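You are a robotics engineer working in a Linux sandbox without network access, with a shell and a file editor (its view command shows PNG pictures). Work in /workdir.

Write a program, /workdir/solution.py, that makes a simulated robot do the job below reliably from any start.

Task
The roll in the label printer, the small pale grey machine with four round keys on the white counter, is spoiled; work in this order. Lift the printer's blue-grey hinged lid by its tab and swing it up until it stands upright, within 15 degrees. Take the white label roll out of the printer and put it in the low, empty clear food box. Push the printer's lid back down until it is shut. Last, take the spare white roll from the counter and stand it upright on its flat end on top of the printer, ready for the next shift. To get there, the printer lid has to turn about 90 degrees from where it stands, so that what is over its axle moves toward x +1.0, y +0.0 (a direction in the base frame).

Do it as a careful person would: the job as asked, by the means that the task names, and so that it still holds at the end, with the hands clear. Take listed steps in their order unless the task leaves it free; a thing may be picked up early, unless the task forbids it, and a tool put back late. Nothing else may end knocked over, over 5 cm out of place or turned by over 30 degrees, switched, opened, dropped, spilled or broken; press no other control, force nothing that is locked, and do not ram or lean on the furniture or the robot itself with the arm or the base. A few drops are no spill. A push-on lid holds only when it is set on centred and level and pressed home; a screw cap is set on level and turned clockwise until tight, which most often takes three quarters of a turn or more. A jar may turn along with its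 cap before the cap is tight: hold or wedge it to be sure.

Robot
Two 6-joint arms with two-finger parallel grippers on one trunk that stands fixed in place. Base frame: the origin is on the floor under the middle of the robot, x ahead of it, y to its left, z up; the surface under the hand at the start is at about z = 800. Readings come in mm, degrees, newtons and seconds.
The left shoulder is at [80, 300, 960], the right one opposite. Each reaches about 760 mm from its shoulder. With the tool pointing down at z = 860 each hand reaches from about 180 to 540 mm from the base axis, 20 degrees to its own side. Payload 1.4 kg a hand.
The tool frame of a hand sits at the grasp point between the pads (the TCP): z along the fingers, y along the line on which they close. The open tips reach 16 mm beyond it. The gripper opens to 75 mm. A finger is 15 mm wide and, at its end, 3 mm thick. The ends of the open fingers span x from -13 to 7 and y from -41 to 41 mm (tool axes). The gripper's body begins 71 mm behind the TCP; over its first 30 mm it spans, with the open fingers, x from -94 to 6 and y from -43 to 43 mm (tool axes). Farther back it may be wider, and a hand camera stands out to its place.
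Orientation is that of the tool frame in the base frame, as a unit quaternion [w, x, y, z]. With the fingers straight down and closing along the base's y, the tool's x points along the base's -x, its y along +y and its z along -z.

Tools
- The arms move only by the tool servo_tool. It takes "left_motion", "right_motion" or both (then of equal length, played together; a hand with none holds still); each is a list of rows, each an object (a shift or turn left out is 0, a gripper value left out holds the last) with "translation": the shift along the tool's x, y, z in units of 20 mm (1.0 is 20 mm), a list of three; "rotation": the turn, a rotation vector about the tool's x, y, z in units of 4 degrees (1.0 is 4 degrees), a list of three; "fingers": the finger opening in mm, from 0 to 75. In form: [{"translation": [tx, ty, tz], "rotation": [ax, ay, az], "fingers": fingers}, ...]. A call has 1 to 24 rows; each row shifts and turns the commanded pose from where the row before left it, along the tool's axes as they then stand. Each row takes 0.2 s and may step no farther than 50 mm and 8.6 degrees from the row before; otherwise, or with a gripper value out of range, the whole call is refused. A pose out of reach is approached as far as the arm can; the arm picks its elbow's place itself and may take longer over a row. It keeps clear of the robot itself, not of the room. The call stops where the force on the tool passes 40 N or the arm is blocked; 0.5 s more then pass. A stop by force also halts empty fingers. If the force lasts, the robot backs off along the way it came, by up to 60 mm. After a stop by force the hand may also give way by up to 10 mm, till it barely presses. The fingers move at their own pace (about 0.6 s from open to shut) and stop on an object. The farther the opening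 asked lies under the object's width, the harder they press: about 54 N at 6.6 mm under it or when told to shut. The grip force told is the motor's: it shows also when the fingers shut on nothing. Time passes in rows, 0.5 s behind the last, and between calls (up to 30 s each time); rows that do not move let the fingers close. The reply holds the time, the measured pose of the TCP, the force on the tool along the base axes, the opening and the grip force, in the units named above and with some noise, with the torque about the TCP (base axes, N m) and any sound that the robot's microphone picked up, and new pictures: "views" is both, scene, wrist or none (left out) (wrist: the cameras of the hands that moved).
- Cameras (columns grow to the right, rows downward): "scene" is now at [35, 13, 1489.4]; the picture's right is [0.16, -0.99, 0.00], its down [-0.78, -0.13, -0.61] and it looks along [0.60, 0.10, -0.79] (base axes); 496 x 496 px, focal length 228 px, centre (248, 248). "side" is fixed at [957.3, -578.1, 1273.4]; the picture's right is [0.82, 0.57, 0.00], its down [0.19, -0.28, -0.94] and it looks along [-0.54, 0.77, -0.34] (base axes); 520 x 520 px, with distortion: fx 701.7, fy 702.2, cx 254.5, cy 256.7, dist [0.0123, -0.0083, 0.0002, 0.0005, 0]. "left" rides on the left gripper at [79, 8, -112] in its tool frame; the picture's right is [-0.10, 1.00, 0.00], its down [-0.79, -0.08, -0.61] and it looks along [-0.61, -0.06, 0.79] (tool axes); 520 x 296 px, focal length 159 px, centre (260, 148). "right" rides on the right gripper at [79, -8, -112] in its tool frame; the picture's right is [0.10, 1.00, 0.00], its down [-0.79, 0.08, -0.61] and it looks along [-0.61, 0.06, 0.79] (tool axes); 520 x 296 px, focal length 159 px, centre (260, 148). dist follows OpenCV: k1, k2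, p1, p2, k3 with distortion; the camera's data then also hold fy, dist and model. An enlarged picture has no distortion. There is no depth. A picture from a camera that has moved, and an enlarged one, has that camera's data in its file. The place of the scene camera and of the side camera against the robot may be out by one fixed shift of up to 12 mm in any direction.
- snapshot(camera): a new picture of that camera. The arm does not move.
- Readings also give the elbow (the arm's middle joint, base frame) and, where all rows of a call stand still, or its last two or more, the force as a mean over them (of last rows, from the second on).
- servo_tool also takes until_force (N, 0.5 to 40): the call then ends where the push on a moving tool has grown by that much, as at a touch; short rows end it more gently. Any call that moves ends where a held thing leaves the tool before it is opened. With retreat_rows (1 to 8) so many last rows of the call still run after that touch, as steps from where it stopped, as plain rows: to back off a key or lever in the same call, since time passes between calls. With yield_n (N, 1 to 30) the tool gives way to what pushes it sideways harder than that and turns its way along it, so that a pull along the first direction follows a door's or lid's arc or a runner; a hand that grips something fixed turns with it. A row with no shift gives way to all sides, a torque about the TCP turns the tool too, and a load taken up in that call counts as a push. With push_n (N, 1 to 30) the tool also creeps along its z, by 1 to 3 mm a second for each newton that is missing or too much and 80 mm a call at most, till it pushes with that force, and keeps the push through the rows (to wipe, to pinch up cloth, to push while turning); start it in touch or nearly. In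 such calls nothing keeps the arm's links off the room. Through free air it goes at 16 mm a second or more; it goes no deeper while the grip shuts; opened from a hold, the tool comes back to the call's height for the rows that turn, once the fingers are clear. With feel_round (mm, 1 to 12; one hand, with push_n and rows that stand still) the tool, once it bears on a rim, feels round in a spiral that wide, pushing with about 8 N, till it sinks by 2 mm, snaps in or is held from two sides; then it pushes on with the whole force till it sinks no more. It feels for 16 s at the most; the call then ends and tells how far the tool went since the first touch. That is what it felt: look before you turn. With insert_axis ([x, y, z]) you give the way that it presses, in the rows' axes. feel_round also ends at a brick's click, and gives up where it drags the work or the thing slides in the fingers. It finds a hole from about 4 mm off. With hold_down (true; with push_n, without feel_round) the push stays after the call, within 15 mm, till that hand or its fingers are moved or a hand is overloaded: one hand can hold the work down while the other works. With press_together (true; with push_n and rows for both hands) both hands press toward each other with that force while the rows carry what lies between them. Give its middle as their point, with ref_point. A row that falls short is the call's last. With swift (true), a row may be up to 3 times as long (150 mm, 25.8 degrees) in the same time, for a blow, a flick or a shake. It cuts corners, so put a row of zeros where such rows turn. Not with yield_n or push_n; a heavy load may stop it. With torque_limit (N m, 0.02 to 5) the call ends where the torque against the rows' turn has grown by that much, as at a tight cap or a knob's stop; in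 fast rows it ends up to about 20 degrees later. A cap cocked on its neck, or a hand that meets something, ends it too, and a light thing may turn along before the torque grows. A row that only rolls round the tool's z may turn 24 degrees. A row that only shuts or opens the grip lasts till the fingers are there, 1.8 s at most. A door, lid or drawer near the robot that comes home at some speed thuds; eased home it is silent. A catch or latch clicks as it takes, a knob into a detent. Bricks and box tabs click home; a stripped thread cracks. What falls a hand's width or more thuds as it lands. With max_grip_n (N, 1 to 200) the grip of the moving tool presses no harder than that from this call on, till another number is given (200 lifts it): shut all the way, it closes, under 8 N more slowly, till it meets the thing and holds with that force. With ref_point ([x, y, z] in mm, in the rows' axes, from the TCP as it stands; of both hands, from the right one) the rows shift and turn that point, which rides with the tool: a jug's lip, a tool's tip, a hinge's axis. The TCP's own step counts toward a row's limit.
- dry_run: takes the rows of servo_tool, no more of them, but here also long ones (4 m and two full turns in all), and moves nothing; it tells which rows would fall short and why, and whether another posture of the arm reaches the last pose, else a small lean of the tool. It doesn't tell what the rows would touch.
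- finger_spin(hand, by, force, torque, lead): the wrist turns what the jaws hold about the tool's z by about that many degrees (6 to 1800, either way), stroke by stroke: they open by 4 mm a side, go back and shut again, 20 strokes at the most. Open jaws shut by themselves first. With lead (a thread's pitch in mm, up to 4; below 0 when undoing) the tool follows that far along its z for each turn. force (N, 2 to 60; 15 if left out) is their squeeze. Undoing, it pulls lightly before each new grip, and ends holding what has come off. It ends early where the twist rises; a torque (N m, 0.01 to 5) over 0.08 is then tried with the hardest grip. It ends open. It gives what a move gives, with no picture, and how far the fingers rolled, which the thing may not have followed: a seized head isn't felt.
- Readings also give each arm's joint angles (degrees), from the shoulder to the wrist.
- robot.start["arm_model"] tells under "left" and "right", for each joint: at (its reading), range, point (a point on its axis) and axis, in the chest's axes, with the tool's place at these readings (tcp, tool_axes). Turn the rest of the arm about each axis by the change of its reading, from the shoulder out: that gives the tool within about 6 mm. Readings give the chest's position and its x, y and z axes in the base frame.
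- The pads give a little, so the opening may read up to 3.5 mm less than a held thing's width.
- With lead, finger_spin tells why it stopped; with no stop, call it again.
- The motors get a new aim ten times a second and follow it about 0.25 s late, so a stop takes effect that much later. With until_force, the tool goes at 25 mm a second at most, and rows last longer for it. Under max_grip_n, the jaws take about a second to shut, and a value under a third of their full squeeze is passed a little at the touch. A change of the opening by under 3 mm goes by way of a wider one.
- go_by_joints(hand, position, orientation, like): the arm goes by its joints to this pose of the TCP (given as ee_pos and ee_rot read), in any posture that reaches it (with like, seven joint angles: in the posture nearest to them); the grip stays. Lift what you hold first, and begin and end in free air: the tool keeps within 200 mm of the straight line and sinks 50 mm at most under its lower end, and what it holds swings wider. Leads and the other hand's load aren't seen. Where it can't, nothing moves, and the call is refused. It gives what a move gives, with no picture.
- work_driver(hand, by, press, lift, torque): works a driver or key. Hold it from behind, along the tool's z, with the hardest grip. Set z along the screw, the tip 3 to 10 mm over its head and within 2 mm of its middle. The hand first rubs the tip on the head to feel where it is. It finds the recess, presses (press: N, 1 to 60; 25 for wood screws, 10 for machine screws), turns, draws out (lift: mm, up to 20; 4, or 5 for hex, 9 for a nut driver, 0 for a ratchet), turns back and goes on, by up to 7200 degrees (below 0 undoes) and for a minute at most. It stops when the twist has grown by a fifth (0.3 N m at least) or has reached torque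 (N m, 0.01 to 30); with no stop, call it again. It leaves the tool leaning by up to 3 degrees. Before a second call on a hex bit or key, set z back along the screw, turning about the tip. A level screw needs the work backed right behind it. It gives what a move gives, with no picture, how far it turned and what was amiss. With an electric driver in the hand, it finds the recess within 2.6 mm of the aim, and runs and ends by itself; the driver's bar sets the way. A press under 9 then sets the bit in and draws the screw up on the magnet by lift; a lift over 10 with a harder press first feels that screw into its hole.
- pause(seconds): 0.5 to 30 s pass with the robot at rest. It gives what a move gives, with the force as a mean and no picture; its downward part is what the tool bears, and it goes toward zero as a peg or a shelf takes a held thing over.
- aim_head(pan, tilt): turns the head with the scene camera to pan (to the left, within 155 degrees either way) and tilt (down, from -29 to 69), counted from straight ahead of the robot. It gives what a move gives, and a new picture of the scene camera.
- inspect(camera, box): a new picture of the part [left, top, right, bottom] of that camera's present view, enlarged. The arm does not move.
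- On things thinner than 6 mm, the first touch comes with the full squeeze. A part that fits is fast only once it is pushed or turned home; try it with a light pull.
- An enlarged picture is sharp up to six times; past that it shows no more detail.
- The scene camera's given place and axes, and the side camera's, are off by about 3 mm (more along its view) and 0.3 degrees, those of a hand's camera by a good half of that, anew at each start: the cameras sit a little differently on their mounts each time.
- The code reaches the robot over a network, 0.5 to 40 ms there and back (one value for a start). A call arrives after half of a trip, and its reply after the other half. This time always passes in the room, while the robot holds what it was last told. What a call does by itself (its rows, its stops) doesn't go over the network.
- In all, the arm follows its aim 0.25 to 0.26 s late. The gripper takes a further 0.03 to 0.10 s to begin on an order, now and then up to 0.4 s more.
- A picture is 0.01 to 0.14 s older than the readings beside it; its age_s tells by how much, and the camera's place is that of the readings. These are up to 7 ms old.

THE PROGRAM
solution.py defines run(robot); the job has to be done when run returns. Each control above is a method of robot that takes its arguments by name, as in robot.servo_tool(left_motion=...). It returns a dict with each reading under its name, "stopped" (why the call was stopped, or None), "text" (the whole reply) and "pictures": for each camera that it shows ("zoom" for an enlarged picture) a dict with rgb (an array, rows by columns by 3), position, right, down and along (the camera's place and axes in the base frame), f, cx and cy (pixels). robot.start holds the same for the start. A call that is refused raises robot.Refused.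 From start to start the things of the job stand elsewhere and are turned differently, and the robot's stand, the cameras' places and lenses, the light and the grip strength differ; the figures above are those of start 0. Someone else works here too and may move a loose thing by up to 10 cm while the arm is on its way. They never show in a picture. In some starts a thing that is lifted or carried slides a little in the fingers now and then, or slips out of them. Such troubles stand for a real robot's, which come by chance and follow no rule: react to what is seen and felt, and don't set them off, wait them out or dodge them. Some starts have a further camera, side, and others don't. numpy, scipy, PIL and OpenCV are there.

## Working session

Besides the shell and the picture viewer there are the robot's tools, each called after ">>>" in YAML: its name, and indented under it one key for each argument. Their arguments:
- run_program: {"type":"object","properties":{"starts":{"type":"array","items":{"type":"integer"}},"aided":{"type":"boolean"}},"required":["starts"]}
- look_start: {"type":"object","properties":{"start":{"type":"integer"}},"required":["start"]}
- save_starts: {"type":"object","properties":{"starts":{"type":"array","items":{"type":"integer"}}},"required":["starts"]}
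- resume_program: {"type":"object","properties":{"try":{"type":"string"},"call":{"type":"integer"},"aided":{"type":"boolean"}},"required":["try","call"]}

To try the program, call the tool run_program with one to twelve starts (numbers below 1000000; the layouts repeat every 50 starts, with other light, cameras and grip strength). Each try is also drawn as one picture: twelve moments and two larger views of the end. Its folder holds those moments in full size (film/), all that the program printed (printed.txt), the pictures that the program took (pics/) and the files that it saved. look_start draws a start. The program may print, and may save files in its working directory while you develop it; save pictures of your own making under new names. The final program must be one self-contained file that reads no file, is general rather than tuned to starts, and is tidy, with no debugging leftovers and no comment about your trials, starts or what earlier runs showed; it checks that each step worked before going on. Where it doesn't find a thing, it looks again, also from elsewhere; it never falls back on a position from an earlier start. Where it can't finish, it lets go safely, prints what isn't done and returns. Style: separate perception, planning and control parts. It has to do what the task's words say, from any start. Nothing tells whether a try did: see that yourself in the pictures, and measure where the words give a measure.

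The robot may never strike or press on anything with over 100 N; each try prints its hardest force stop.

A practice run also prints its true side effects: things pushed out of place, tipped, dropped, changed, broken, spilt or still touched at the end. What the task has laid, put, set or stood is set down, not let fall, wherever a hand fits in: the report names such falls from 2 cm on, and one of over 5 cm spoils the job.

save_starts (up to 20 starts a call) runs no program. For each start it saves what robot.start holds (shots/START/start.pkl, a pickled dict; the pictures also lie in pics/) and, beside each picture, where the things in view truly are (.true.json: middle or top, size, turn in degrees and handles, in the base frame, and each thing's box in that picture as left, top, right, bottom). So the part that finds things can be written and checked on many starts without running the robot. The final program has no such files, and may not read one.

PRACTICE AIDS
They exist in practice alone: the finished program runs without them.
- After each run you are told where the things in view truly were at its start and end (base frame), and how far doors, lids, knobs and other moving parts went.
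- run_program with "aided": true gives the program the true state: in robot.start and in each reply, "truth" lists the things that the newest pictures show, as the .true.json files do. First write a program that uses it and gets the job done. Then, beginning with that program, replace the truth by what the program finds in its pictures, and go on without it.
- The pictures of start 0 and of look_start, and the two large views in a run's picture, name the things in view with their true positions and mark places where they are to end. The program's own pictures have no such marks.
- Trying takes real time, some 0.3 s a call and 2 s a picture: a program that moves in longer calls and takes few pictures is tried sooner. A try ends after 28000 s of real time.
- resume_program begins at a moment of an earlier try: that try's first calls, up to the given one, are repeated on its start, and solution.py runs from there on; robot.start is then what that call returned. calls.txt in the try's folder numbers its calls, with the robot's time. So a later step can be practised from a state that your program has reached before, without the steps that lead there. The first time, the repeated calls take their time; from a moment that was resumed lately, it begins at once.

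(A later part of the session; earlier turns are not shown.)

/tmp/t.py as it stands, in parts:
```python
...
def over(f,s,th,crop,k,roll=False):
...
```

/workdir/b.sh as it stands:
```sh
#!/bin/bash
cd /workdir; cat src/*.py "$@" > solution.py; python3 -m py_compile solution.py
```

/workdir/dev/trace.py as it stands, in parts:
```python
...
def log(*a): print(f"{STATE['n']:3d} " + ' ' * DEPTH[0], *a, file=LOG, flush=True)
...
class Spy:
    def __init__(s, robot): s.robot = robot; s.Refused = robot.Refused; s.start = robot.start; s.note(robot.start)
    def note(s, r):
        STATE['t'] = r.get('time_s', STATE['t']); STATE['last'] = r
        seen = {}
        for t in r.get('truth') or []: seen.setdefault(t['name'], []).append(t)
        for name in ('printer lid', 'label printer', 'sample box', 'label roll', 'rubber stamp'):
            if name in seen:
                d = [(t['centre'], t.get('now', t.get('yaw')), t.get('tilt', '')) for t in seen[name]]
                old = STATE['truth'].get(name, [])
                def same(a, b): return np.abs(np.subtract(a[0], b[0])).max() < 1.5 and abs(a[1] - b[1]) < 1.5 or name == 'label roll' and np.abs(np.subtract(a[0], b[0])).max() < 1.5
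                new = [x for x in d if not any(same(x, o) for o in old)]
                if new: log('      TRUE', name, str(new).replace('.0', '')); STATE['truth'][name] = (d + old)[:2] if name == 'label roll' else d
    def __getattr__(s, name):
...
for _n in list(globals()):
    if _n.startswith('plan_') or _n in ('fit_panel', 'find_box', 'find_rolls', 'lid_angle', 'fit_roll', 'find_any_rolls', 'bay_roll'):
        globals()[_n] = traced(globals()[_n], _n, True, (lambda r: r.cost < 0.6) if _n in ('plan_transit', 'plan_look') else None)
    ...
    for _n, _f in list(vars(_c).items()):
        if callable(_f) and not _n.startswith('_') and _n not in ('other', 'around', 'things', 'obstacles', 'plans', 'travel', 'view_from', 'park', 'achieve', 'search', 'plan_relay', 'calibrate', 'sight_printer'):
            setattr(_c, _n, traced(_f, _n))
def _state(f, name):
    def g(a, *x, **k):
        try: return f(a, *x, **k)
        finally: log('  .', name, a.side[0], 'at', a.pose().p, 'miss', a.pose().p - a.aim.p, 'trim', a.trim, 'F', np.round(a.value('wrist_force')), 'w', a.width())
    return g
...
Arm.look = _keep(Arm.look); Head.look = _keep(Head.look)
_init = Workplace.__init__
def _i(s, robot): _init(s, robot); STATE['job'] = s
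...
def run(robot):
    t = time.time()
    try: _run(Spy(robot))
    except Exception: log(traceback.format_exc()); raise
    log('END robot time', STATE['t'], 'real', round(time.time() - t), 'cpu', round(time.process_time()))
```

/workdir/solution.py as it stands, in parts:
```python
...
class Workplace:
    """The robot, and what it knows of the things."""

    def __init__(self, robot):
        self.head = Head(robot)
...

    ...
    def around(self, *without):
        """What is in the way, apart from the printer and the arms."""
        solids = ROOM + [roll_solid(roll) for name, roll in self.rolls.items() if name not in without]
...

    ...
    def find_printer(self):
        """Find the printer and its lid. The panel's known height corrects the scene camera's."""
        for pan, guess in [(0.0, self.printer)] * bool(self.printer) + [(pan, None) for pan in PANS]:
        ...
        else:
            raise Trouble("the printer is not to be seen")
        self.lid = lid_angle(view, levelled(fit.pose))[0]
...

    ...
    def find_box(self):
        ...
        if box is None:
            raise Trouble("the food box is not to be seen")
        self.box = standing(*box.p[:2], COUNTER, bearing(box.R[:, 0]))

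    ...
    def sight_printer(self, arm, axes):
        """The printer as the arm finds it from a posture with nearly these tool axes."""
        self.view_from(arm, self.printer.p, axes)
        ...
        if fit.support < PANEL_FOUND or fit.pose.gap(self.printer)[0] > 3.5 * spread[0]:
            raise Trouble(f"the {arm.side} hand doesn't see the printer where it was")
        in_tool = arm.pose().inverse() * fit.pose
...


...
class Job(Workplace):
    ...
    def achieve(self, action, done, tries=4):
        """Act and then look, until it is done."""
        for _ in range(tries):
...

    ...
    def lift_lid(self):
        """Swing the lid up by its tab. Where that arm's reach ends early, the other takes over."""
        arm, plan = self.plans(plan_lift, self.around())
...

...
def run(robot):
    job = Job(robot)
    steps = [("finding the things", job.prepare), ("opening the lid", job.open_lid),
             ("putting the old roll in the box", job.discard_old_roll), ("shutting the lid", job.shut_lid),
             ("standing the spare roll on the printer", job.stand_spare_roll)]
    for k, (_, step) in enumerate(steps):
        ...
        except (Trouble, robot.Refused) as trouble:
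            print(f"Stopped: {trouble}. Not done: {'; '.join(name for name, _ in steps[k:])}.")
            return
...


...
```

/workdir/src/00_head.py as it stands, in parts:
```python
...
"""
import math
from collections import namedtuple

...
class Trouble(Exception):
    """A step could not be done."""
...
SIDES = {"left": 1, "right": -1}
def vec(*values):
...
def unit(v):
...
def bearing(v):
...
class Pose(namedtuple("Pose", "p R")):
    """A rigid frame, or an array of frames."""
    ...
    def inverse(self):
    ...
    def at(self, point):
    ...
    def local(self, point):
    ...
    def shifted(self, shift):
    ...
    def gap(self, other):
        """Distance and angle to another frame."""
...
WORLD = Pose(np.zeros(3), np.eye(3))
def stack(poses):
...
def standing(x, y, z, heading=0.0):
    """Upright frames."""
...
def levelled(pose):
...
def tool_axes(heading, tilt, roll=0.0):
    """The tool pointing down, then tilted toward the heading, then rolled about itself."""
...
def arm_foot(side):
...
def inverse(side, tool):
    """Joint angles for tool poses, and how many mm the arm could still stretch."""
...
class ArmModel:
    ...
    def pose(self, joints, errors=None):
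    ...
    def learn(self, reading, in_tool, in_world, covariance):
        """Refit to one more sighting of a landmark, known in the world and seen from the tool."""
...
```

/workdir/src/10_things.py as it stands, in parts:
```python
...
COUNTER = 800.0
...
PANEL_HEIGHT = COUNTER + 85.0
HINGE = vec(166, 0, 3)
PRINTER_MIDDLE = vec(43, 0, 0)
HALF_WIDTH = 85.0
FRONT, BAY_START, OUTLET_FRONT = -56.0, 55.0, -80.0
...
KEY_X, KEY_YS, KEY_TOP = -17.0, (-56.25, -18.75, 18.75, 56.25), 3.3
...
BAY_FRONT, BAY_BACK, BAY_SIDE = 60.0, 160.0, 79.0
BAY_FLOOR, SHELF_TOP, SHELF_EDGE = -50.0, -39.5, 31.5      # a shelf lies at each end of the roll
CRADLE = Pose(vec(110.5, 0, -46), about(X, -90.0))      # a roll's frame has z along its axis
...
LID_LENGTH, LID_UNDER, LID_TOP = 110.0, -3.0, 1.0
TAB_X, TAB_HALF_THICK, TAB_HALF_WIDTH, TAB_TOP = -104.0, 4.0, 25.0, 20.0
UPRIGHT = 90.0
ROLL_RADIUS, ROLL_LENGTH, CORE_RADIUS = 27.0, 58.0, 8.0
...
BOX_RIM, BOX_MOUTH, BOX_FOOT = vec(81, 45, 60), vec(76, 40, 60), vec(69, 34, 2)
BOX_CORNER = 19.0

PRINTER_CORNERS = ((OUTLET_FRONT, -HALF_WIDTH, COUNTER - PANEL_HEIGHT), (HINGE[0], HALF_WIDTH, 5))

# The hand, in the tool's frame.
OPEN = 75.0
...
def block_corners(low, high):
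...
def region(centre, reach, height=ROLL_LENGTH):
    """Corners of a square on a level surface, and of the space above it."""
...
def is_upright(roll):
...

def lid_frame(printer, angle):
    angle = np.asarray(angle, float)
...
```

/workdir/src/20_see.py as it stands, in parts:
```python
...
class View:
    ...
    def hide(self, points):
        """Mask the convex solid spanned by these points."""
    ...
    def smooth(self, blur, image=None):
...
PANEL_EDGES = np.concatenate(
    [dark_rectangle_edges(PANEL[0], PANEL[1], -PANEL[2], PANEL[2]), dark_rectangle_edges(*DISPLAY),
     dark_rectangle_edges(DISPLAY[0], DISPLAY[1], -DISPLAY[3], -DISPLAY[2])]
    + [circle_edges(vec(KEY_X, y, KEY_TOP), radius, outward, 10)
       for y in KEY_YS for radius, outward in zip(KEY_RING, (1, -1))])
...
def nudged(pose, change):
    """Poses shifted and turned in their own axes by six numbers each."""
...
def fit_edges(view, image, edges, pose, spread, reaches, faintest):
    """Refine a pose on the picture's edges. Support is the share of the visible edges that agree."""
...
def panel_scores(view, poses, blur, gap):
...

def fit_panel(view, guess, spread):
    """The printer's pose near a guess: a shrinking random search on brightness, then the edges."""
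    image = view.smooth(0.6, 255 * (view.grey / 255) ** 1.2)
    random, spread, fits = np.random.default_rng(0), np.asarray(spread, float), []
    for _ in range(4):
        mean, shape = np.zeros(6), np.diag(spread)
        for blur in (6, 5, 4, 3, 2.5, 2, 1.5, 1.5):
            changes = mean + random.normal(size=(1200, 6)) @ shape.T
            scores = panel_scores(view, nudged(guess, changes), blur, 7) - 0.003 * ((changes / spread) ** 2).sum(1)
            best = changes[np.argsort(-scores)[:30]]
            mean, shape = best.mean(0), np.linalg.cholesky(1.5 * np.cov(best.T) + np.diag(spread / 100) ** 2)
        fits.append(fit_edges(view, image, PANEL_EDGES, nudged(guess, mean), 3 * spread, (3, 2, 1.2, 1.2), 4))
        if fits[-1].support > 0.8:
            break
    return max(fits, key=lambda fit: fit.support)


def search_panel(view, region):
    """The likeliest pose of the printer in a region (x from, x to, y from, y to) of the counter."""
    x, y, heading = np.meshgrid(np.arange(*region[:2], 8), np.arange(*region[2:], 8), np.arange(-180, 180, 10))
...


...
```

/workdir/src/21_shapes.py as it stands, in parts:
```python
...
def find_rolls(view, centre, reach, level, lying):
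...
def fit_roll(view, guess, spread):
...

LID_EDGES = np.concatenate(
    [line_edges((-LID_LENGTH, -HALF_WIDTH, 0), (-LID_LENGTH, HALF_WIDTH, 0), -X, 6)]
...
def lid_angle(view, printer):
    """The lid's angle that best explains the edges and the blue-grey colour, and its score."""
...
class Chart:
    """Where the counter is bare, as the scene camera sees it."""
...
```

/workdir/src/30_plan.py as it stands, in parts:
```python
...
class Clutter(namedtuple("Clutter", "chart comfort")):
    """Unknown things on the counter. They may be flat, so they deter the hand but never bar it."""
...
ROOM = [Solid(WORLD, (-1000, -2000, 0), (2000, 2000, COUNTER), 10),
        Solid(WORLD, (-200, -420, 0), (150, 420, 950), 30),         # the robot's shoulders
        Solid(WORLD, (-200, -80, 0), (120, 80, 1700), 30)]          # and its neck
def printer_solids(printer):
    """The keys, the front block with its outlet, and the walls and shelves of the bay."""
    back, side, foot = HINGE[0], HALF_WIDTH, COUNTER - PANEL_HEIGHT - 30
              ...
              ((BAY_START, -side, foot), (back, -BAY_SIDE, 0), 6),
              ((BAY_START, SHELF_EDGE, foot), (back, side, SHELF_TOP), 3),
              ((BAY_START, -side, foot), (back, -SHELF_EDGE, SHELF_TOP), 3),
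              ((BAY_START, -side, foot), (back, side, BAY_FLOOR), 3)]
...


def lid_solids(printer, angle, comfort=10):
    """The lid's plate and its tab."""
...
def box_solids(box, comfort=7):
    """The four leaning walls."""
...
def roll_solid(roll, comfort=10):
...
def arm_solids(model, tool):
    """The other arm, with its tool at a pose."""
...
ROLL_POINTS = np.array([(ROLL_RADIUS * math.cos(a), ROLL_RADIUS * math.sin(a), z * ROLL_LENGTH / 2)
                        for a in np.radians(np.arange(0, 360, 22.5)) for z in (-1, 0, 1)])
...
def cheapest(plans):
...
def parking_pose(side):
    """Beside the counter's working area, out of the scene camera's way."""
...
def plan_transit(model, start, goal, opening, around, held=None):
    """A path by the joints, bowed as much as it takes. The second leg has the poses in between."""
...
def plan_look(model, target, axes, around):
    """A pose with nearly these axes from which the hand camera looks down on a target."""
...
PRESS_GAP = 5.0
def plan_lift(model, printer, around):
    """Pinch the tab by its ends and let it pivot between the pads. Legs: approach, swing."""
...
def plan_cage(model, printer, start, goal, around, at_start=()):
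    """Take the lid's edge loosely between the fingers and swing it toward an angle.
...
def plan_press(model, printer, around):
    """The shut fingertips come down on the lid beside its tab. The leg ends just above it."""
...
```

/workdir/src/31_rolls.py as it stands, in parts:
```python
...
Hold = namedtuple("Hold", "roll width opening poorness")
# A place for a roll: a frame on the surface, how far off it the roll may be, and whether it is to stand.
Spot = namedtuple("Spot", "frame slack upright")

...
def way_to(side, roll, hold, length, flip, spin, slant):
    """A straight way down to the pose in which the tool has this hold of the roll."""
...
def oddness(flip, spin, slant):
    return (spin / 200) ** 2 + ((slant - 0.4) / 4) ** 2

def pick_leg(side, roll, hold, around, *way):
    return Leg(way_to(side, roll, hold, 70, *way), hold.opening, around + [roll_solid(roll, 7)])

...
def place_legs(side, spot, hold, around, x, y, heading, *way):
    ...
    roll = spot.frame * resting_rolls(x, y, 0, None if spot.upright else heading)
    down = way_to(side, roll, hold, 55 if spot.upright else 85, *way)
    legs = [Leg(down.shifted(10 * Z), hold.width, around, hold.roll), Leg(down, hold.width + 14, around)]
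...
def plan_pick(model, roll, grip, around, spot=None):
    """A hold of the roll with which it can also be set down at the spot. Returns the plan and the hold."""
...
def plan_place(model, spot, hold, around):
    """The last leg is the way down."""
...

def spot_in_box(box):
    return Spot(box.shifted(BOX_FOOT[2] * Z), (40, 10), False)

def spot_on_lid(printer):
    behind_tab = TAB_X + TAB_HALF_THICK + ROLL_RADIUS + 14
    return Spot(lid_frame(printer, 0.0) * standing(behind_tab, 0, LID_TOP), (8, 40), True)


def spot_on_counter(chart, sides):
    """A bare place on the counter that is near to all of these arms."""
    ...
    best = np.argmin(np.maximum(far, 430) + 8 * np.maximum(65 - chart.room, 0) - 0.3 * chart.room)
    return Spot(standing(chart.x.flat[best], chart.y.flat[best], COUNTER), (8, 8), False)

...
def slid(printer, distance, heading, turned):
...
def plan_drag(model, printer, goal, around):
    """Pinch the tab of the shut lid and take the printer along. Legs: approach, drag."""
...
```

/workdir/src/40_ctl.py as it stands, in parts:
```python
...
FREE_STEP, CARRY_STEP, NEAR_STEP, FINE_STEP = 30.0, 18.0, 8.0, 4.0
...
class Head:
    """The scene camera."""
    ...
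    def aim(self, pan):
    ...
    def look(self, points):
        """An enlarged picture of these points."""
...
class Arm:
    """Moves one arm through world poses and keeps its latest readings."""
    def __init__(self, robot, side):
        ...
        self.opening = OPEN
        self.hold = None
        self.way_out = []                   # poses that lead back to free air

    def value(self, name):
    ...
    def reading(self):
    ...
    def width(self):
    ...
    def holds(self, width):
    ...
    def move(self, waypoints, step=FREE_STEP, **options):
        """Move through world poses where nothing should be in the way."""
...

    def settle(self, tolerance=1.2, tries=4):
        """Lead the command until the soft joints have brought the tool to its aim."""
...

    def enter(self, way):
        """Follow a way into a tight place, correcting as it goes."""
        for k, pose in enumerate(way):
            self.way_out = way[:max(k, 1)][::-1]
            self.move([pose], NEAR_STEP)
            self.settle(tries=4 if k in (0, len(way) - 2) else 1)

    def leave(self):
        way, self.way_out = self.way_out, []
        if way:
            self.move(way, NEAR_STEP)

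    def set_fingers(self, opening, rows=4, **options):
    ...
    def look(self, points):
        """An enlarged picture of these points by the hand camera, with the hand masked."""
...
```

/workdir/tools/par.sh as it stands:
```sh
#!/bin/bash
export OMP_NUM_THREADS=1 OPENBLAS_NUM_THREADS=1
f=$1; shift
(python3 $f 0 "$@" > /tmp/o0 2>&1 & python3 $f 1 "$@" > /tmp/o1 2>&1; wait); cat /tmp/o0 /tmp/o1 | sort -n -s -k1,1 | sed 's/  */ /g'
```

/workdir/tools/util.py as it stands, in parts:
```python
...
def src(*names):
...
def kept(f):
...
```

```bash
cd /workdir && python3 - <<'E'
p='src/20_see.py'; s=open(p).read()
a=s.index("def fit_panel("); b=s.index("def search_panel(")
s=s[:a]+'''def fit_panel(view, guess, spread):
    """The printer's pose near a guess: a shrinking random search on brightness, then the edges."""
    image = view.smooth(0.6, 255 * (view.grey / 255) ** 1.2)
    random, spread, fits = np.random.default_rng(0), np.asarray(spread, float), []
    for attempt in range(6):
        mean, shape = np.zeros(6), np.diag(spread)
        for blur in (6, 6, 6, 5, 4):
            changes = mean + random.normal(size=(1200, 6)) @ shape.T
            scores = panel_scores(view, nudged(guess, changes), blur, 5) - 0.003 * ((changes / spread) ** 2).sum(1)
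            best = changes[np.argsort(-scores)[:30]]
            mean, shape = best.mean(0), np.linalg.cholesky(1.5 * np.cov(best.T) + np.diag(spread / 100) ** 2)
        reaches = (8, 6, 4, 3, 3, 2, 1.2, 1.2)[attempt % 3:]
        fits.append(fit_edges(view, image, PANEL_EDGES, nudged(guess, mean), 3 * spread, reaches, 4))
        if fits[-1].support > 0.9:
            break
    return max(fits, key=lambda fit: fit.support)


'''+s[b:]
open(p,'w').write(s)
E
cat > tools/t_panel.py <<'E'
exec(open('/workdir/tools/util.py').read()); src()
import time,re
part=int(sys.argv[1]); rng=np.random.default_rng(part); k=0
for lg in sorted(glob.glob('/workdir/runs/%s_start*/log.txt'%sys.argv[2])):
    for l in open(lg):
        if 'fit_panel' not in l: continue
        f=os.path.dirname(lg)+'/v%03d.pkl'%int(l.split()[0]); v,d=kept(f)
        if 'tool' not in d: continue
        k+=1
        if k%2!=part: continue
        t=time.time(); ref=fit_panel(v,d['P'],(14,14,10,3,3,3)); out=[]
        for _ in range(4):
            g=nudged(ref.pose,rng.normal(size=6)*vec(12,12,8,2,2,2)); fit=fit_panel(v,g,(14,14,10,3,3,3)); out.append('%.2f/%.1f'%(fit.support,fit.pose.gap(ref.pose)[0]))
        print(k,f[14:],'old',l.split()[-1],'new %.2f'%ref.support,*out,'%.1fs'%((time.time()-t)/5))
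E
tools/par.sh tools/t_panel.py 013
```

```text
1 013_start3/v013.pkl old 1.00) new 1.00 1.00/0.0 1.00/0.0 1.00/0.0 1.00/0.0 0.5s
2 013_start3/v016.pkl old 0.97) new 0.97 0.97/0.0 0.97/0.0 0.97/0.0 0.97/0.0 0.5s
3 013_start3/v019.pkl old 1.00) new 1.00 1.00/0.0 1.00/0.0 1.00/0.0 1.00/0.0 0.5s
4 013_start3/v022.pkl old 0.96) new 0.96 0.96/0.0 0.96/0.0 0.96/0.0 0.96/0.0 0.5s
5 013_start3/v026.pkl old 0.97) new 0.97 0.97/0.0 0.97/0.0 0.97/0.0 0.97/0.0 0.4s
6 013_start3/v029.pkl old 0.95) new 0.95 0.95/0.0 0.95/0.0 0.95/0.0 0.95/0.0 0.5s
7 013_start3/v032.pkl old 1.00) new 1.00 1.00/0.0 1.00/0.0 1.00/0.0 1.00/0.0 0.4s
8 013_start3/v035.pkl old 1.00) new 1.00 1.00/0.0 1.00/0.0 1.00/0.0 1.00/0.0 0.4s
9 013_start3/v073.pkl old 1.00) new 1.00 1.00/0.0 1.00/0.0 1.00/0.0 1.00/0.0 0.4s
10 013_start3/v115.pkl old 0.97) new 0.97 0.97/0.0 0.97/0.0 0.97/0.0 0.97/0.0 0.4s
11 013_start3/v136.pkl old 1.00) new 1.00 1.00/0.0 1.00/0.0 1.00/0.0 1.00/0.0 0.4s
12 013_start82/v013.pkl old 0.87) new 0.87 0.87/0.0 0.87/0.0 0.87/0.0 0.87/0.0 2.6s
13 013_start82/v016.pkl old 0.70) new 0.70 0.70/0.0 0.70/0.0 0.70/0.0 0.70/0.0 2.6s
14 013_start82/v019.pkl old 0.94) new 0.94 0.94/0.0 0.94/0.0 0.94/0.0 0.94/0.0 0.4s
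15 013_start82/v022.pkl old 0.82) new 0.82 0.82/0.0 0.82/0.0 0.82/0.0 0.82/0.0 2.7s
16 013_start82/v028.pkl old 0.44) new 1.00 1.00/0.0 1.00/0.0 1.00/0.0 1.00/0.0 0.5s
17 013_start82/v035.pkl old 0.83) new 0.86 0.86/0.0 0.86/0.0 0.86/0.0 0.86/0.0 2.7s
18 013_start82/v041.pkl old 0.44) new 1.00 1.00/0.0 1.00/0.0 1.00/0.0 1.00/0.0 0.4s
19 013_start82/v048.pkl old 0.83) new 0.86 0.86/0.0 0.86/0.0 0.86/0.0 0.86/0.0 3.2s
20 013_start82/v054.pkl old 0.44) new 1.00 1.00/0.0 1.00/0.0 1.00/0.0 1.00/0.0 0.4s
21 013_start82/v061.pkl old 0.86) new 0.88 0.87/0.0 0.88/0.0 0.88/0.0 0.88/0.0 2.7s
22 013_start82/v067.pkl old 0.44) new 1.00 1.00/0.0 1.00/0.0 1.00/0.0 1.00/0.0 0.4s
23 013_start9/v013.pkl old 1.00) new 1.00 1.00/0.0 1.00/0.0 1.00/0.0 1.00/0.0 0.4s
24 013_start9/v016.pkl old 0.99) new 0.99 0.99/0.0 0.99/0.0 0.99/0.0 0.99/0.0 0.4s
25 013_start9/v019.pkl old 0.99) new 0.99 0.99/0.0 0.99/0.0 0.99/0.0 0.99/0.0 0.4s
26 013_start9/v022.pkl old 1.00) new 1.00 1.00/0.0 1.00/0.0 1.00/0.0 1.00/0.0 0.5s
27 013_start9/v042.pkl old 0.99) new 0.99 0.99/0.0 0.99/0.0 0.99/0.0 0.99/0.0 0.4s
28 013_start9/v078.pkl old 0.97) new 0.97 0.97/0.0 0.97/0.0 0.97/0.0 0.97/0.0 0.6s
29 013_start9/v081.pkl old 0.95) new 0.95 0.95/0.0 0.95/0.0 0.95/0.0 0.95/0.0 0.4s
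30 013_start9/v084.pkl old 1.00) new 1.00 1.00/0.0 1.00/0.0 1.00/0.0 1.00/0.0 0.6s
31 013_start9/v087.pkl old 0.92) new 0.92 0.92/0.0 0.92/0.0 0.92/0.0 0.92/0.0 0.4s
32 013_start9/v109.pkl old 0.99) new 0.99 0.99/0.0 0.99/0.0 0.99/0.0 0.99/0.0 0.5s
```

```bash
cd /workdir && python3 - <<'E'
p='src/20_see.py'; s=open(p).read()
s=s.replace("fits[-1].support > 0.9","fits[-1].support > 0.8").replace("for attempt in range(6):","for attempt in range(4):")
open(p,'w').write(s)

p='src/10_things.py'; s=open(p).read()
s=s.replace("BOX_CORNER = 19.0","BOX_CORNER, BOX_FLOOR = 19.0, 4.0")
s=s.replace('''PRINTER_CORNERS = ((OUTLET_FRONT, -HALF_WIDTH, COUNTER - PANEL_HEIGHT), (HINGE[0], HALF_WIDTH, 5))

''','')
s=s.replace('''def lid_frame(''','''def foot_of(roll):
    return roll.p - (ROLL_LENGTH / 2 if is_upright(roll) else ROLL_RADIUS) * Z


def over_printer(printer, point, start=FRONT):
    x, y, _ = printer.local(point)
    return start < x < HINGE[0] and abs(y) < HALF_WIDTH


def over_box(box, point):
    return (abs(box.local(point)[:2]) < BOX_MOUTH[:2]).all()


def in_bay(printer, roll):
    return over_printer(printer, roll.p, BAY_START) and roll.p[2] < PANEL_HEIGHT


def lid_frame(''')
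s=s.rstrip('\n')+'''


PRINTER_CORNERS = block_corners((OUTLET_FRONT, -HALF_WIDTH, COUNTER - PANEL_HEIGHT), (HINGE[0], HALF_WIDTH, KEY_TOP))
FRONT_CORNERS = block_corners((FRONT, -HALF_WIDTH, COUNTER - PANEL_HEIGHT), (BAY_FRONT, HALF_WIDTH, 0))
LID_CORNERS = block_corners((-LID_LENGTH, -HALF_WIDTH, LID_UNDER), (0, HALF_WIDTH, TAB_TOP))
BOX_CORNERS = block_corners(-BOX_RIM * vec(1, 1, 0), BOX_RIM)


'''
open(p,'w').write(s)

p='src/30_plan.py'; s=open(p).read()
s=s.replace("(back, side, SHELF_TOP), 3)","(back, side, SHELF_TOP - 2), 3)").replace("(back, -SHELF_EDGE, SHELF_TOP), 3)","(back, -SHELF_EDGE, SHELF_TOP - 2), 3)")
s=s.replace('''"""The keys, the front block with its outlet, and the walls and shelves of the bay."""''','''"""The keys, the front block with its outlet, and the bay's walls and shelves, which the fingertips may graze."""''')
open(p,'w').write(s)

p='src/31_rolls.py'; s=open(p).read()
s=s.replace('''# A place for a roll: a frame on the surface, how far off it the roll may be, and whether it is to stand.
Spot = namedtuple("Spot", "frame slack upright")''','''# A place for a roll: a frame on the surface, how far off it the roll may be, whether it is to stand,
# and from how high it is lowered.
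Spot = namedtuple("Spot", "frame slack upright height")''')
s=s.replace("way_to(side, roll, hold, 55 if spot.upright else 85, *way)","way_to(side, roll, hold, spot.height, *way)")
s=s.replace('''def spot_in_box(box):
    return Spot(box.shifted(BOX_FOOT[2] * Z), (40, 10), False)''','''def spot_in_box(box, upright):
    return Spot(box.shifted(BOX_FLOOR * Z), (40, 10), upright, 110)''')
s=s.replace("(8, 40), True)","(8, 40), True, 65)")
s=s.replace("def spot_on_counter(chart, sides):","def spot_on_counter(chart, sides, upright):").replace("(8, 8), False)","(8, 8), upright, 65)")
s=s.replace("way_to(side, roll, hold, 70, *way)","way_to(side, roll, hold, 80, *way)")
s=s.replace("((slant - 0.4) / 4) ** 2","(slant / 3) ** 2")
s=s.rstrip('\n')+'\n\n\n'
open(p,'w').write(s)

p='src/40_ctl.py'; s=open(p).read()
s=s.replace('''    def enter(self, way):
        """Follow a way into a tight place, correcting as it goes."""
        for k, pose in enumerate(way):
            self.way_out = way[:max(k, 1)][::-1]
            self.move([pose], NEAR_STEP)
            self.settle(tries=4 if k in (0, len(way) - 2) else 1)

    def leave(self):
        way, self.way_out = self.way_out, []
        if way:
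            self.move(way, NEAR_STEP)
''','''    def enter(self, way, touch=False):
        """Follow a way into a tight place, correcting as it goes, but not once it is in touch."""
        for k, pose in enumerate(way[1:], 1):
            self.way_out = way[:k][::-1]
            self.move([pose], NEAR_STEP)
            if k < len(way) - 1 or not touch:
                self.settle(tries=2 if k == len(way) - 2 else 1)

    def leave(self):
        way, self.way_out, self.trim = self.way_out, [], np.zeros(3)
        if way:
            self.move(way, NEAR_STEP)
''')
s=s.replace("def settle(self, tolerance=1.2, tries=4):","def settle(self, tolerance=1.8, tries=2):")
s=s.replace('''        self.hold = None
''','''        self.hold = None                    # how it holds a roll
''')
open(p,'w').write(s)
E
cat > src/50_job.py <<'E'
# ======================================================================================
# The workplace: getting about and looking
# ======================================================================================

MIDDLE = vec(510, 0, COUNTER)
PANEL_FOUND, BOX_FOUND, ROLL_FOUND = 0.6, 0.55, 0.55
PANS = (0.0, 25.0, -25.0)
CALIBRATION_TURNS = ((0, 30, 0), (-30, 15, 35), (25, 45, -35))      # heading, tilt and roll of the tool


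def feasible(plan):
    if plan.strain >= 1:
        raise Trouble(f"the {plan.side} arm has no room or reach for its next move")
    return plan


class Workplace:
    """The robot, and what it knows of the things."""

    def __init__(self, robot):
        self.head = Head(robot)
        self.arms = {side: Arm(robot, side) for side in SIDES}
        self.printer = self.box = self.chart = None
        self.lid = 0.0
        self.rolls = {}                     # where the "old" and the "spare" roll lie, unless they are held

    def other(self, arm):
        return next(other for other in self.arms.values() if other is not arm)

    def nearest_first(self, *points):
        return sorted(self.arms.values(), key=lambda arm: max(np.linalg.norm(p - arm_foot(arm.side)) for p in points))

    def neighbours(self, without=None):
        solids = [roll_solid(roll) for name, roll in self.rolls.items()
                  if name != without and not in_bay(self.printer, roll)]
        return solids + (box_solids(self.box) if self.box else []) + ([Clutter(self.chart, 25)] if self.chart else [])

    def around(self):
        """What is in the way, apart from the printer and the arms."""
        return ROOM + self.neighbours()

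    def things(self, without=None, printer=None):
        """What is in the way, apart from the arms."""
        printer = printer or self.printer
        return ROOM + self.neighbours(without) + (printer_solids(printer) + lid_solids(printer, self.lid) if printer else [])

    def obstacles(self, arm):
        return self.things() + arm_solids(self.other(arm).model, self.other(arm).aim)

    # ---- Getting about ----

    def travel(self, arm, goal):
        held = arm.hold.roll if arm.hold else None
        plan = feasible(plan_transit(arm.model, arm.aim, goal, arm.width(), self.obstacles(arm), held))
        arm.trim = np.zeros(3)
        arm.move(plan.legs[1] + [goal], CARRY_STEP if held else FREE_STEP)

    def park(self, arm):
        arm.leave()
        if arm.aim.gap(parking_pose(arm.side))[0] > 40:
            self.travel(arm, parking_pose(arm.side))

    def view_from(self, arm, target, axes):
        self.travel(arm, feasible(plan_look(arm.model, target, axes, self.obstacles(arm))).legs[0][0])

    # ---- Looking with the head ----

    def find_printer(self):
        """Find the printer and its lid. The panel's known height corrects the scene camera's."""
        for pan, guess in [(0.0, self.printer)] * bool(self.printer) + [(pan, None) for pan in PANS]:
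            self.head.aim(pan)
            guess = guess or search_panel(self.head.look(region(MIDDLE, 330)), (330, 720, -300, 300))
            view = self.head.look(guess.carry(block_corners((-75, -115, -20), (190, 115, 110))))
            fit = fit_panel(view, guess, (8, 8, 6, 0.3, 0.3, 4))
            if fit.support > PANEL_FOUND:
                self.lid = lid_angle(view, levelled(fit.pose))[0]
                rise = (PANEL_HEIGHT - fit.pose.p[2]) * Z
                self.head.correction, self.printer = self.head.correction.shifted(rise), levelled(fit.pose).shifted(rise)
                return
        raise Trouble("the printer is not to be seen")

    def views(self, places):
        """Ever more views of places (centre, reach): by the head, by the turned head, and by the hands."""
        for pan in PANS:
            self.head.aim(pan)
            for centre, reach in places:
                yield self.head.look(region(centre, reach + 35)), centre, reach
        for centre, reach in places:
            arm = self.nearest_first(centre)[0]
            self.view_from(arm, centre + reach / 2 * Z, tool_axes(bearing(centre - arm_foot(arm.side)), 20.0))
            view = arm.look(region(centre, reach + 35))
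            self.park(arm)
            yield view, centre, reach

    def find_box(self):
        places = [(MIDDLE + y * Y, 160) for y in (290, 0, -290)]
        for view, centre, reach in self.views([(self.box.p, 110)] + places if self.box else places):
            if self.see_box(view, centre, reach):
                return
        raise Trouble("the food box is not to be seen")

    def see_box(self, view, centre, reach):
        for match in find_box(view, centre, reach)[:1]:
            if match.score > BOX_FOUND:
                self.box = standing(*match.pose.p[:2], COUNTER, bearing(match.pose.R[:, 0]))
                return True
        return False

    def find_roll(self, name, first, lying=(False, True)):
        """Look for a roll at some likely places, then wherever it can have come to rest."""
        self.rolls.pop(name, None)
        tops = [(self.printer.at(PRINTER_MIDDLE) + 3 * Z, 100), (self.box.p + BOX_FLOOR * Z, 70)]
        for view, centre, reach in self.views(first + tops + [(MIDDLE + y * Y, 160) for y in (0, 290, -290)]):
            if self.see_roll(name, view, centre, reach, lying):
                return
        raise Trouble(f"the {name} roll is not to be seen")

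    def see_roll(self, name, view, centre, reach, lying):
        if in_bay(self.printer, Pose(centre, WORLD.R)):
            view.hide(self.printer.carry(FRONT_CORNERS))
            matches = [fit_roll(view, self.printer * CRADLE, (4, 3, 3, 1, 1, 1))]
        else:
            matches = [match for how in lying for match in find_rolls(view, centre, reach, centre[2], how)
                       if self.can_rest(name, match.pose)]
        best = max(matches, key=lambda match: match.score, default=None)
        if best and best.score > ROLL_FOUND:
            self.rolls[name] = best.pose
            return True
        return False

    def can_rest(self, name, roll):
        """Whether there is something under a roll there, and it isn't the other roll."""
        on_top = roll.p[2] > PANEL_HEIGHT
        apart = all(np.linalg.norm(roll.p - other.p) > 45 for key, other in self.rolls.items() if key != name)
        return apart and on_top == over_printer(self.printer, roll.p)

    def draw_chart(self):
        known = [self.printer.carry(PRINTER_CORNERS), lid_frame(self.printer, self.lid).carry(LID_CORNERS),
                 self.box.carry(BOX_CORNERS)] + [roll.carry(1.1 * ROLL_POINTS) for roll in self.rolls.values()]
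        self.head.aim(0.0)
        self.chart = Chart(self.head.look(region(MIDDLE, 450)), known)

    # ---- Looking with a hand ----

    def sight_printer(self, arm, axes):
        """The printer as the arm finds it from a posture with nearly these tool axes."""
        self.view_from(arm, self.printer.p, axes)
        spread = [(14, 14, 10, 3, 3, 3), (7, 7, 6, 2, 2, 2), (5, 5, 4, 1, 1, 1)][min(len(arm.model.sightings), 2)]
        fit = fit_panel(arm.look(self.printer.carry(block_corners((-85, -115, 0), (85, 115, 0)))), self.printer, spread)
        if fit.support < PANEL_FOUND or fit.pose.gap(self.printer)[0] > 3.5 * spread[0]:
            raise Trouble(f"the {arm.side} hand doesn't see the printer where it was")
        in_tool = arm.pose().inverse() * fit.pose
        arm.learn(in_tool, self.printer, fit.covariance)
        return levelled(arm.pose() * in_tool)

    def calibrate(self, arm):
        arm.model.sightings.clear()
        heading, sign = bearing(self.printer.p - arm_foot(arm.side)), SIDES[arm.side]
        for turned, tilt, roll in CALIBRATION_TURNS:
            self.sight_printer(arm, tool_axes(heading + sign * turned, tilt, sign * roll))
        self.park(arm)

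    def look_past_roll(self, arm, points):
        """A view of some points with the held roll masked. Also sees how the roll lies in the fingers."""
        tool = arm.pose()
        view = arm.look(np.concatenate([points, (tool * arm.hold.roll).carry(1.5 * ROLL_POINTS)]))
        match = fit_held_roll(view, arm.pose(), arm.hold.roll)
        if match.score > ROLL_FOUND:
            arm.hold = arm.hold._replace(roll=match.pose)
        view.hide((arm.pose() * arm.hold.roll).carry(1.15 * ROLL_POINTS))
        return view


# ======================================================================================
# The job
# ======================================================================================

TAB_GRIP, DRAG_GRIP, ROLL_GRIP = 12.0, 45.0, 40.0
STAYS_UP, SHUT = 84.0, 2.5
EASY, HARD = 0.55, 0.85                     # strains of plans


class Job(Workplace):
    def __init__(self, robot):
        super().__init__(robot)
        self.home = None                    # where the printer stood at first

    def plans(self, planner, *more):
        """The arm with the cheaper plan for the printer, and that plan."""
        plan = cheapest(planner(arm.model, self.printer, *more) for arm in self.arms.values())
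        return self.arms[plan.side], plan

    def achieve(self, action, done, tries=4):
        """Act and then look, until it is done."""
        for _ in range(tries):
            try:
                action()
            except Trouble as trouble:
                print(f"Trying again: {trouble}.")
            self.stand_back()
            if done():
                return
        raise Trouble("several tries have failed")

    def stand_back(self):
        """Let go safely and park both arms."""
        for arm in sorted(self.arms.values(), key=lambda arm: not arm.way_out):
            if arm.hold and arm.holds(arm.hold.width):
                arm.leave()
                self.put_aside(arm, [arm.side])
            arm.hold = None
            if arm.opening == 0:
                arm.set_fingers(OPEN)
            self.park(arm)
            arm.set_fingers(OPEN)

    def prepare(self):
        for arm in self.arms.values():
            arm.move([arm.aim.shifted(110 * Z)])
        self.stand_back()
        self.find_printer()
        self.find_box()
        self.find_roll("spare", [(MIDDLE - 230 * Y, 170)], lying=(False,))
        self.draw_chart()

        def calibrate():
            self.home = None
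            for arm in self.arms.values():
                self.calibrate(arm)
            self.home = self.printer

        def printer_stayed():
            self.find_printer()
            return self.home is not None and self.home.gap(self.printer)[0] < 3

        self.achieve(calibrate, printer_stayed)

    # ---- The printer's place ----

    def bay_strain(self):
        around = self.around() + printer_solids(self.printer) + lid_solids(self.printer, UPRIGHT)
        return min(plan_pick(arm.model, self.printer * CRADLE, end_grip, around)[0].strain for arm in self.arms.values())

    def draw_printer_near(self):
        """Slide the printer a little where neither arm reaches into its bay."""
        def draw():
            self.drag_printer(slid(self.printer, *self.plans(plan_slide, self.neighbours())[1].values[:3]))

        def is_near():
            self.find_printer()
            return self.bay_strain() < HARD

        if self.bay_strain() > EASY:
            self.achieve(draw, is_near)

    def put_printer_back(self):
        def is_home():
            self.find_printer()
            return self.displacement() < 25

        if self.displacement() >= 25:
            self.achieve(lambda: self.drag_printer(self.home), is_home, tries=2)

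    def displacement(self):
        return np.linalg.norm(self.printer.at(PRINTER_MIDDLE) - self.home.at(PRINTER_MIDDLE))

    def drag_printer(self, goal):
        arm, plan = self.plans(plan_drag, goal, self.around())
        printer = self.sight_printer(arm, plan.legs[1][0].R)
        approach, drag = feasible(plan_drag(arm.model, printer, goal, self.around())).legs
        self.pinch_tab(arm, approach + drag[:1], DRAG_GRIP)
        arm.move(drag[1:], FINE_STEP)
        arm.settle()
        arm.trim = np.zeros(3)
        arm.move([arm.pose()], FINE_STEP)
        self.printer = goal
        self.release_tab(arm)

    # ---- The lid ----

    def pinch_tab(self, arm, way, force):
        self.travel(arm, way[0])
        arm.enter(way)
        arm.grip(force, 2 * TAB_HALF_WIDTH)
        arm.way_out = []

    def release_tab(self, arm):
        arm.way_out = [arm.aim.shifted(50 * unit(Z - 0.6 * arm.aim.R[:, 2]))]
        arm.set_fingers(OPEN)
        arm.leave()

    def open_lid(self):
        def stands():
            self.find_printer()
            return self.lid >= STAYS_UP

        self.achieve(lambda: self.lift_lid() if self.lid < 45 else self.swing_lid(UPRIGHT + 2), stands)

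    def lift_lid(self):
        """Swing the lid up by its tab. Where that arm's reach ends early, the other takes over."""
        arm, plan = self.plans(plan_lift, self.around())
        helper, helper_sees = self.other(arm), None
        if plan.values[3] < UPRIGHT - 3:
            relay = self.plan_relay(helper, self.printer, plan)
            if relay.strain < HARD:
                helper_sees = self.sight_printer(helper, relay.legs[1][0].R)
                self.park(helper)
        plan = feasible(plan_lift(arm.model, self.sight_printer(arm, plan.legs[1][0].R), self.around()))
        relay = helper_sees and feasible(self.plan_relay(helper, helper_sees, plan))
        approach, swing = plan.legs
        self.pinch_tab(arm, approach + swing[:1], TAB_GRIP)
        arm.trim = np.zeros(3)
        arm.move(swing[1:], NEAR_STEP)
        arm.settle()
        self.lid = plan.values[3] - 2
        if relay:
            self.enter_cage(helper, relay)
        self.release_tab(arm)
        if relay:
            self.park(arm)
            self.swing_cage(helper, relay, UPRIGHT)

    def plan_relay(self, helper, printer, lift):
        lifter = arm_solids(self.other(helper).model, lift.legs[1][-1])
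        return plan_cage(helper.model, printer, lift.values[3] - 2, UPRIGHT, self.around(), lifter)

    def enter_cage(self, arm, plan):
        arm.set_fingers(plan.values[0])
        self.travel(arm, plan.legs[0][0])
        arm.settle()
        arm.enter(plan.legs[0])

    def swing_cage(self, arm, plan, goal):
        arm.move(plan.legs[1][1:], NEAR_STEP)
        arm.settle(tries=1)
        arm.way_out, self.lid = plan.legs[2][-2::-1], goal
        arm.leave()

    def swing_lid(self, goal):
        arm, plan = self.plans(plan_cage, self.lid, goal, self.around())
        printer = self.sight_printer(arm, plan.legs[1][0].R)
        plan = feasible(plan_cage(arm.model, printer, self.lid, goal, self.around()))
        self.enter_cage(arm, plan)
        self.swing_cage(arm, plan, goal)

    def shut_lid(self):
        def shut():
            if self.lid > 15:
                self.swing_lid(5.0)
            self.press_lid()

        def is_shut():
            self.find_printer()
            return self.lid <= SHUT

        self.achieve(shut, is_shut)

    def press_lid(self):
        arm = self.nearest_first(self.printer.at(HINGE))[0]
        way = feasible(plan_press(arm.model, self.printer, self.around())).legs[0]
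        self.park(self.other(arm))
        arm.set_fingers(1.0)
        self.travel(arm, way[0])
        arm.enter(way + [way[-1].shifted(-(PRESS_GAP + 10) * Z)], touch=True)
        arm.leave()

    # ---- The rolls ----

    def choose_grip(self, name, spot):
        """The arm and the grip that take a roll to a spot most easily, and the plan."""
        roll, options = self.rolls[name], []
        grips = [end_grip] * (not is_upright(roll) and not spot.upright) + [side_grip] * (not in_bay(self.printer, roll))
        for arm in self.nearest_first(roll.p, spot.frame.p):
            for grip in grips:
                options.append((arm, grip, plan_pick(arm.model, roll, grip, self.things(name), spot)[0]))
                if options[-1][2].strain < EASY:
                    return options[-1]
        return min(options, key=lambda option: option[2].cost)

    def carry_roll(self, name, spot, put):
        """Take a roll to a spot, or else to a place on the counter from where the next try can."""
        arm, grip, plan = self.choose_grip(name, spot)
        if plan.strain < HARD:
            self.take(arm, name, grip, plan, spot)
            return put(arm)
        self.draw_chart()
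        spot = spot_on_counter(self.chart, SIDES, is_upright(self.rolls[name]))
        arm, grip, plan = self.choose_grip(name, spot)
        self.take(arm, name, grip, plan, spot)
        self.put_aside(arm, SIDES)

    def take(self, arm, name, grip, plan, spot):
        if in_bay(self.printer, self.rolls[name]):
            printer = self.sight_printer(arm, plan.legs[0][-1].R)
            plan, hold = plan_pick(arm.model, printer * CRADLE, grip, self.things(name, printer), spot)
            way = feasible(plan).legs[0]
            self.travel(arm, way[0])
        else:
            way, hold = self.close_in(arm, name, grip, spot)
        arm.enter(way)
        arm.grip(ROLL_GRIP, hold.width)
        arm.hold, self.last_place = hold, foot_of(self.rolls.pop(name))
        arm.leave()
        if not arm.holds(hold.width):
            raise Trouble("the roll has slipped out")

    def close_in(self, arm, name, grip, spot):
        """Bring the hand over a roll and see that it is still there. Returns the way down and the hold."""
        for _ in range(4):
            roll = self.rolls[name]
            plan, hold = plan_pick(arm.model, roll, grip, self.things(name), spot)
            self.travel(arm, feasible(plan).legs[0][0])
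            if not self.see_roll(name, arm.look(region(foot_of(roll), 110)), foot_of(roll), 110, [not is_upright(roll)]):
                break
            shift = (self.rolls[name].p - roll.p) * vec(1, 1, 0)
            self.rolls[name] = Pose(roll.p + shift, self.rolls[name].R)
            if np.linalg.norm(shift) < 12 and abs(self.rolls[name].R[:, 2] @ roll.R[:, 2]) > 0.99:
                return [pose.shifted(shift) for pose in plan.legs[0]], hold
        raise Trouble(f"the {name} roll is not where it was")

    def way_down(self, arm, spot):
        return feasible(plan_place(arm.model, spot, arm.hold, self.things())).legs[1]

    def set_down(self, arm, way):
        if not arm.holds(arm.hold.width):
            raise Trouble("the roll has slipped out")
        arm.enter(way[:-1] + [way[-1].shifted(-2 * Z)], touch=True)
        self.last_place = foot_of(way[-1] * arm.hold.roll)
        arm.set_fingers(arm.hold.width + 14)
        arm.hold = None
        arm.leave()

    def put_aside(self, arm, sides):
        way = self.way_down(arm, spot_on_counter(self.chart, sides, is_upright(arm.aim * arm.hold.roll)))
        self.travel(arm, way[0])
        self.set_down(arm, way)

    def put_in_box(self, arm, upright):
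        for _ in range(4):
            box, way = self.box, self.way_down(arm, spot_in_box(self.box, upright))
            self.travel(arm, way[0])
            if not self.see_box(self.look_past_roll(arm, region(box.p, 130)), box.p, 110):
                break
            if np.linalg.norm(self.box.p - box.p) < 12:
                way = self.way_down(arm, spot_in_box(self.box, upright))
                self.travel(arm, way[0])
                return self.set_down(arm, way)
        raise Trouble("the box is not where it was")

    def put_on_lid(self, arm):
        self.travel(arm, self.way_down(arm, spot_on_lid(self.printer))[0])
        view = self.look_past_roll(arm, lid_frame(self.printer, 0.0).carry(1.3 * LID_CORNERS))
        lid_angle(view, self.printer)
        way = self.way_down(arm, spot_on_lid(self.printer))
        self.travel(arm, way[0])
        self.set_down(arm, way)

    def discard_old_roll(self):
        def carry():
            upright = is_upright(self.rolls["old"])
            self.carry_roll("old", spot_in_box(self.box, upright), lambda arm: self.put_in_box(arm, upright))

        def is_in_box():
            self.find_printer()
            self.find_box()
            self.find_roll("old", [(self.box.p + BOX_FLOOR * Z, 70), (self.printer.at(CRADLE.p), 50)])
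            return over_box(self.box, self.rolls["old"].p)

        self.rolls["old"] = self.printer * CRADLE
        self.achieve(carry, is_in_box, tries=6)

    def stand_spare_roll(self):
        def stands_on_lid():
            self.find_printer()
            self.find_roll("spare", [(self.last_place, 60)])
            return is_upright(self.rolls["spare"]) and over_printer(self.printer, self.rolls["spare"].p, BAY_START + 10)

        self.last_place = foot_of(self.rolls["spare"])
        self.achieve(lambda: self.carry_roll("spare", spot_on_lid(self.printer), self.put_on_lid), stands_on_lid, tries=6)


def run(robot):
    job = Job(robot)
    steps = [("finding the things", job.prepare), ("bringing the bay within reach", job.draw_printer_near),
             ("opening the lid", job.open_lid), ("putting the old roll in the box", job.discard_old_roll),
             ("shutting the lid", job.shut_lid), ("leaving the printer in its place", job.put_printer_back),
             ("standing the spare roll on the printer", job.stand_spare_roll)]
    for k, (_, step) in enumerate(steps):
        try:
            step()
        except (Trouble, robot.Refused) as trouble:
            print(f"Stopped: {trouble}. Not done: {'; '.join(name for name, _ in steps[k:])}.")
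            return
    print("Done.")
E
python3 - <<'E'
p='/workdir/src/21_shapes.py'; s=open(p).read()
s=s.replace('''LID_EDGES = ''','''def fit_held_roll(view, tool, guess):
    """A roll's frame in the tool. It can slide and pivot between the pads."""
    from_tool = copy.copy(view)
    from_tool.camera = tool.inverse() * view.camera
    return fit_roll(from_tool, guess, (5, 1, 5, 1, 6, 1))


LID_EDGES = ''',1).rstrip('\n')+'\n\n\n'
open(p,'w').write(s)
p='/workdir/src/00_head.py'; s=open(p).read()
s=s.replace("import math\n","import copy\nimport math\n",1)
open(p,'w').write(s)
p='/workdir/dev/trace.py'; s=open(p).read()
s=s.replace("'find_any_rolls', 'bay_roll'","'fit_held_roll'")
s=s.replace("'calibrate', 'sight_printer')","'calibrate', 'sight_printer', 'nearest_first', 'neighbours', 'views', 'can_rest', 'see_roll', 'see_box', 'way_down', 'displacement', 'look_past_roll')")
s=s.replace("_init = Workplace","""FR = []
def _send(f):
    def g(a, commands, *x, **k):
        before = a.command; r = f(a, commands, *x, **k)
        FR.append((STATE['n'], a.side, inverse(a.side, stack([before] + list(commands)))[0], inverse(a.side, a.reading())[0], r, bool(a.hold), a.opening, a.value('wrist_force')))
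        return r
    return g
Arm._send = _send(Arm._send)
_init = Workplace""")
s=s.replace("    log('END","    pickle.dump(FR, open('friction.pkl', 'wb'))\n    log('END")
s=s.replace("if new: log(","if new and (name != 'label roll' or not STATE.get('inner')): log(")
s=s.replace("""        try: return f(a, *x, **k)
        finally: log('  .',""","""        STATE['inner'] = 1
        try: return f(a, *x, **k)
        finally: STATE['inner'] = 0; STATE['spy'].note(STATE['last']); log('  .',""")
s=s.replace("s.note(robot.start)","s.note(robot.start); STATE['spy'] = s")
open(p,'w').write(s)
E
./b.sh dev/trace.py
```

```text
(no output)
```

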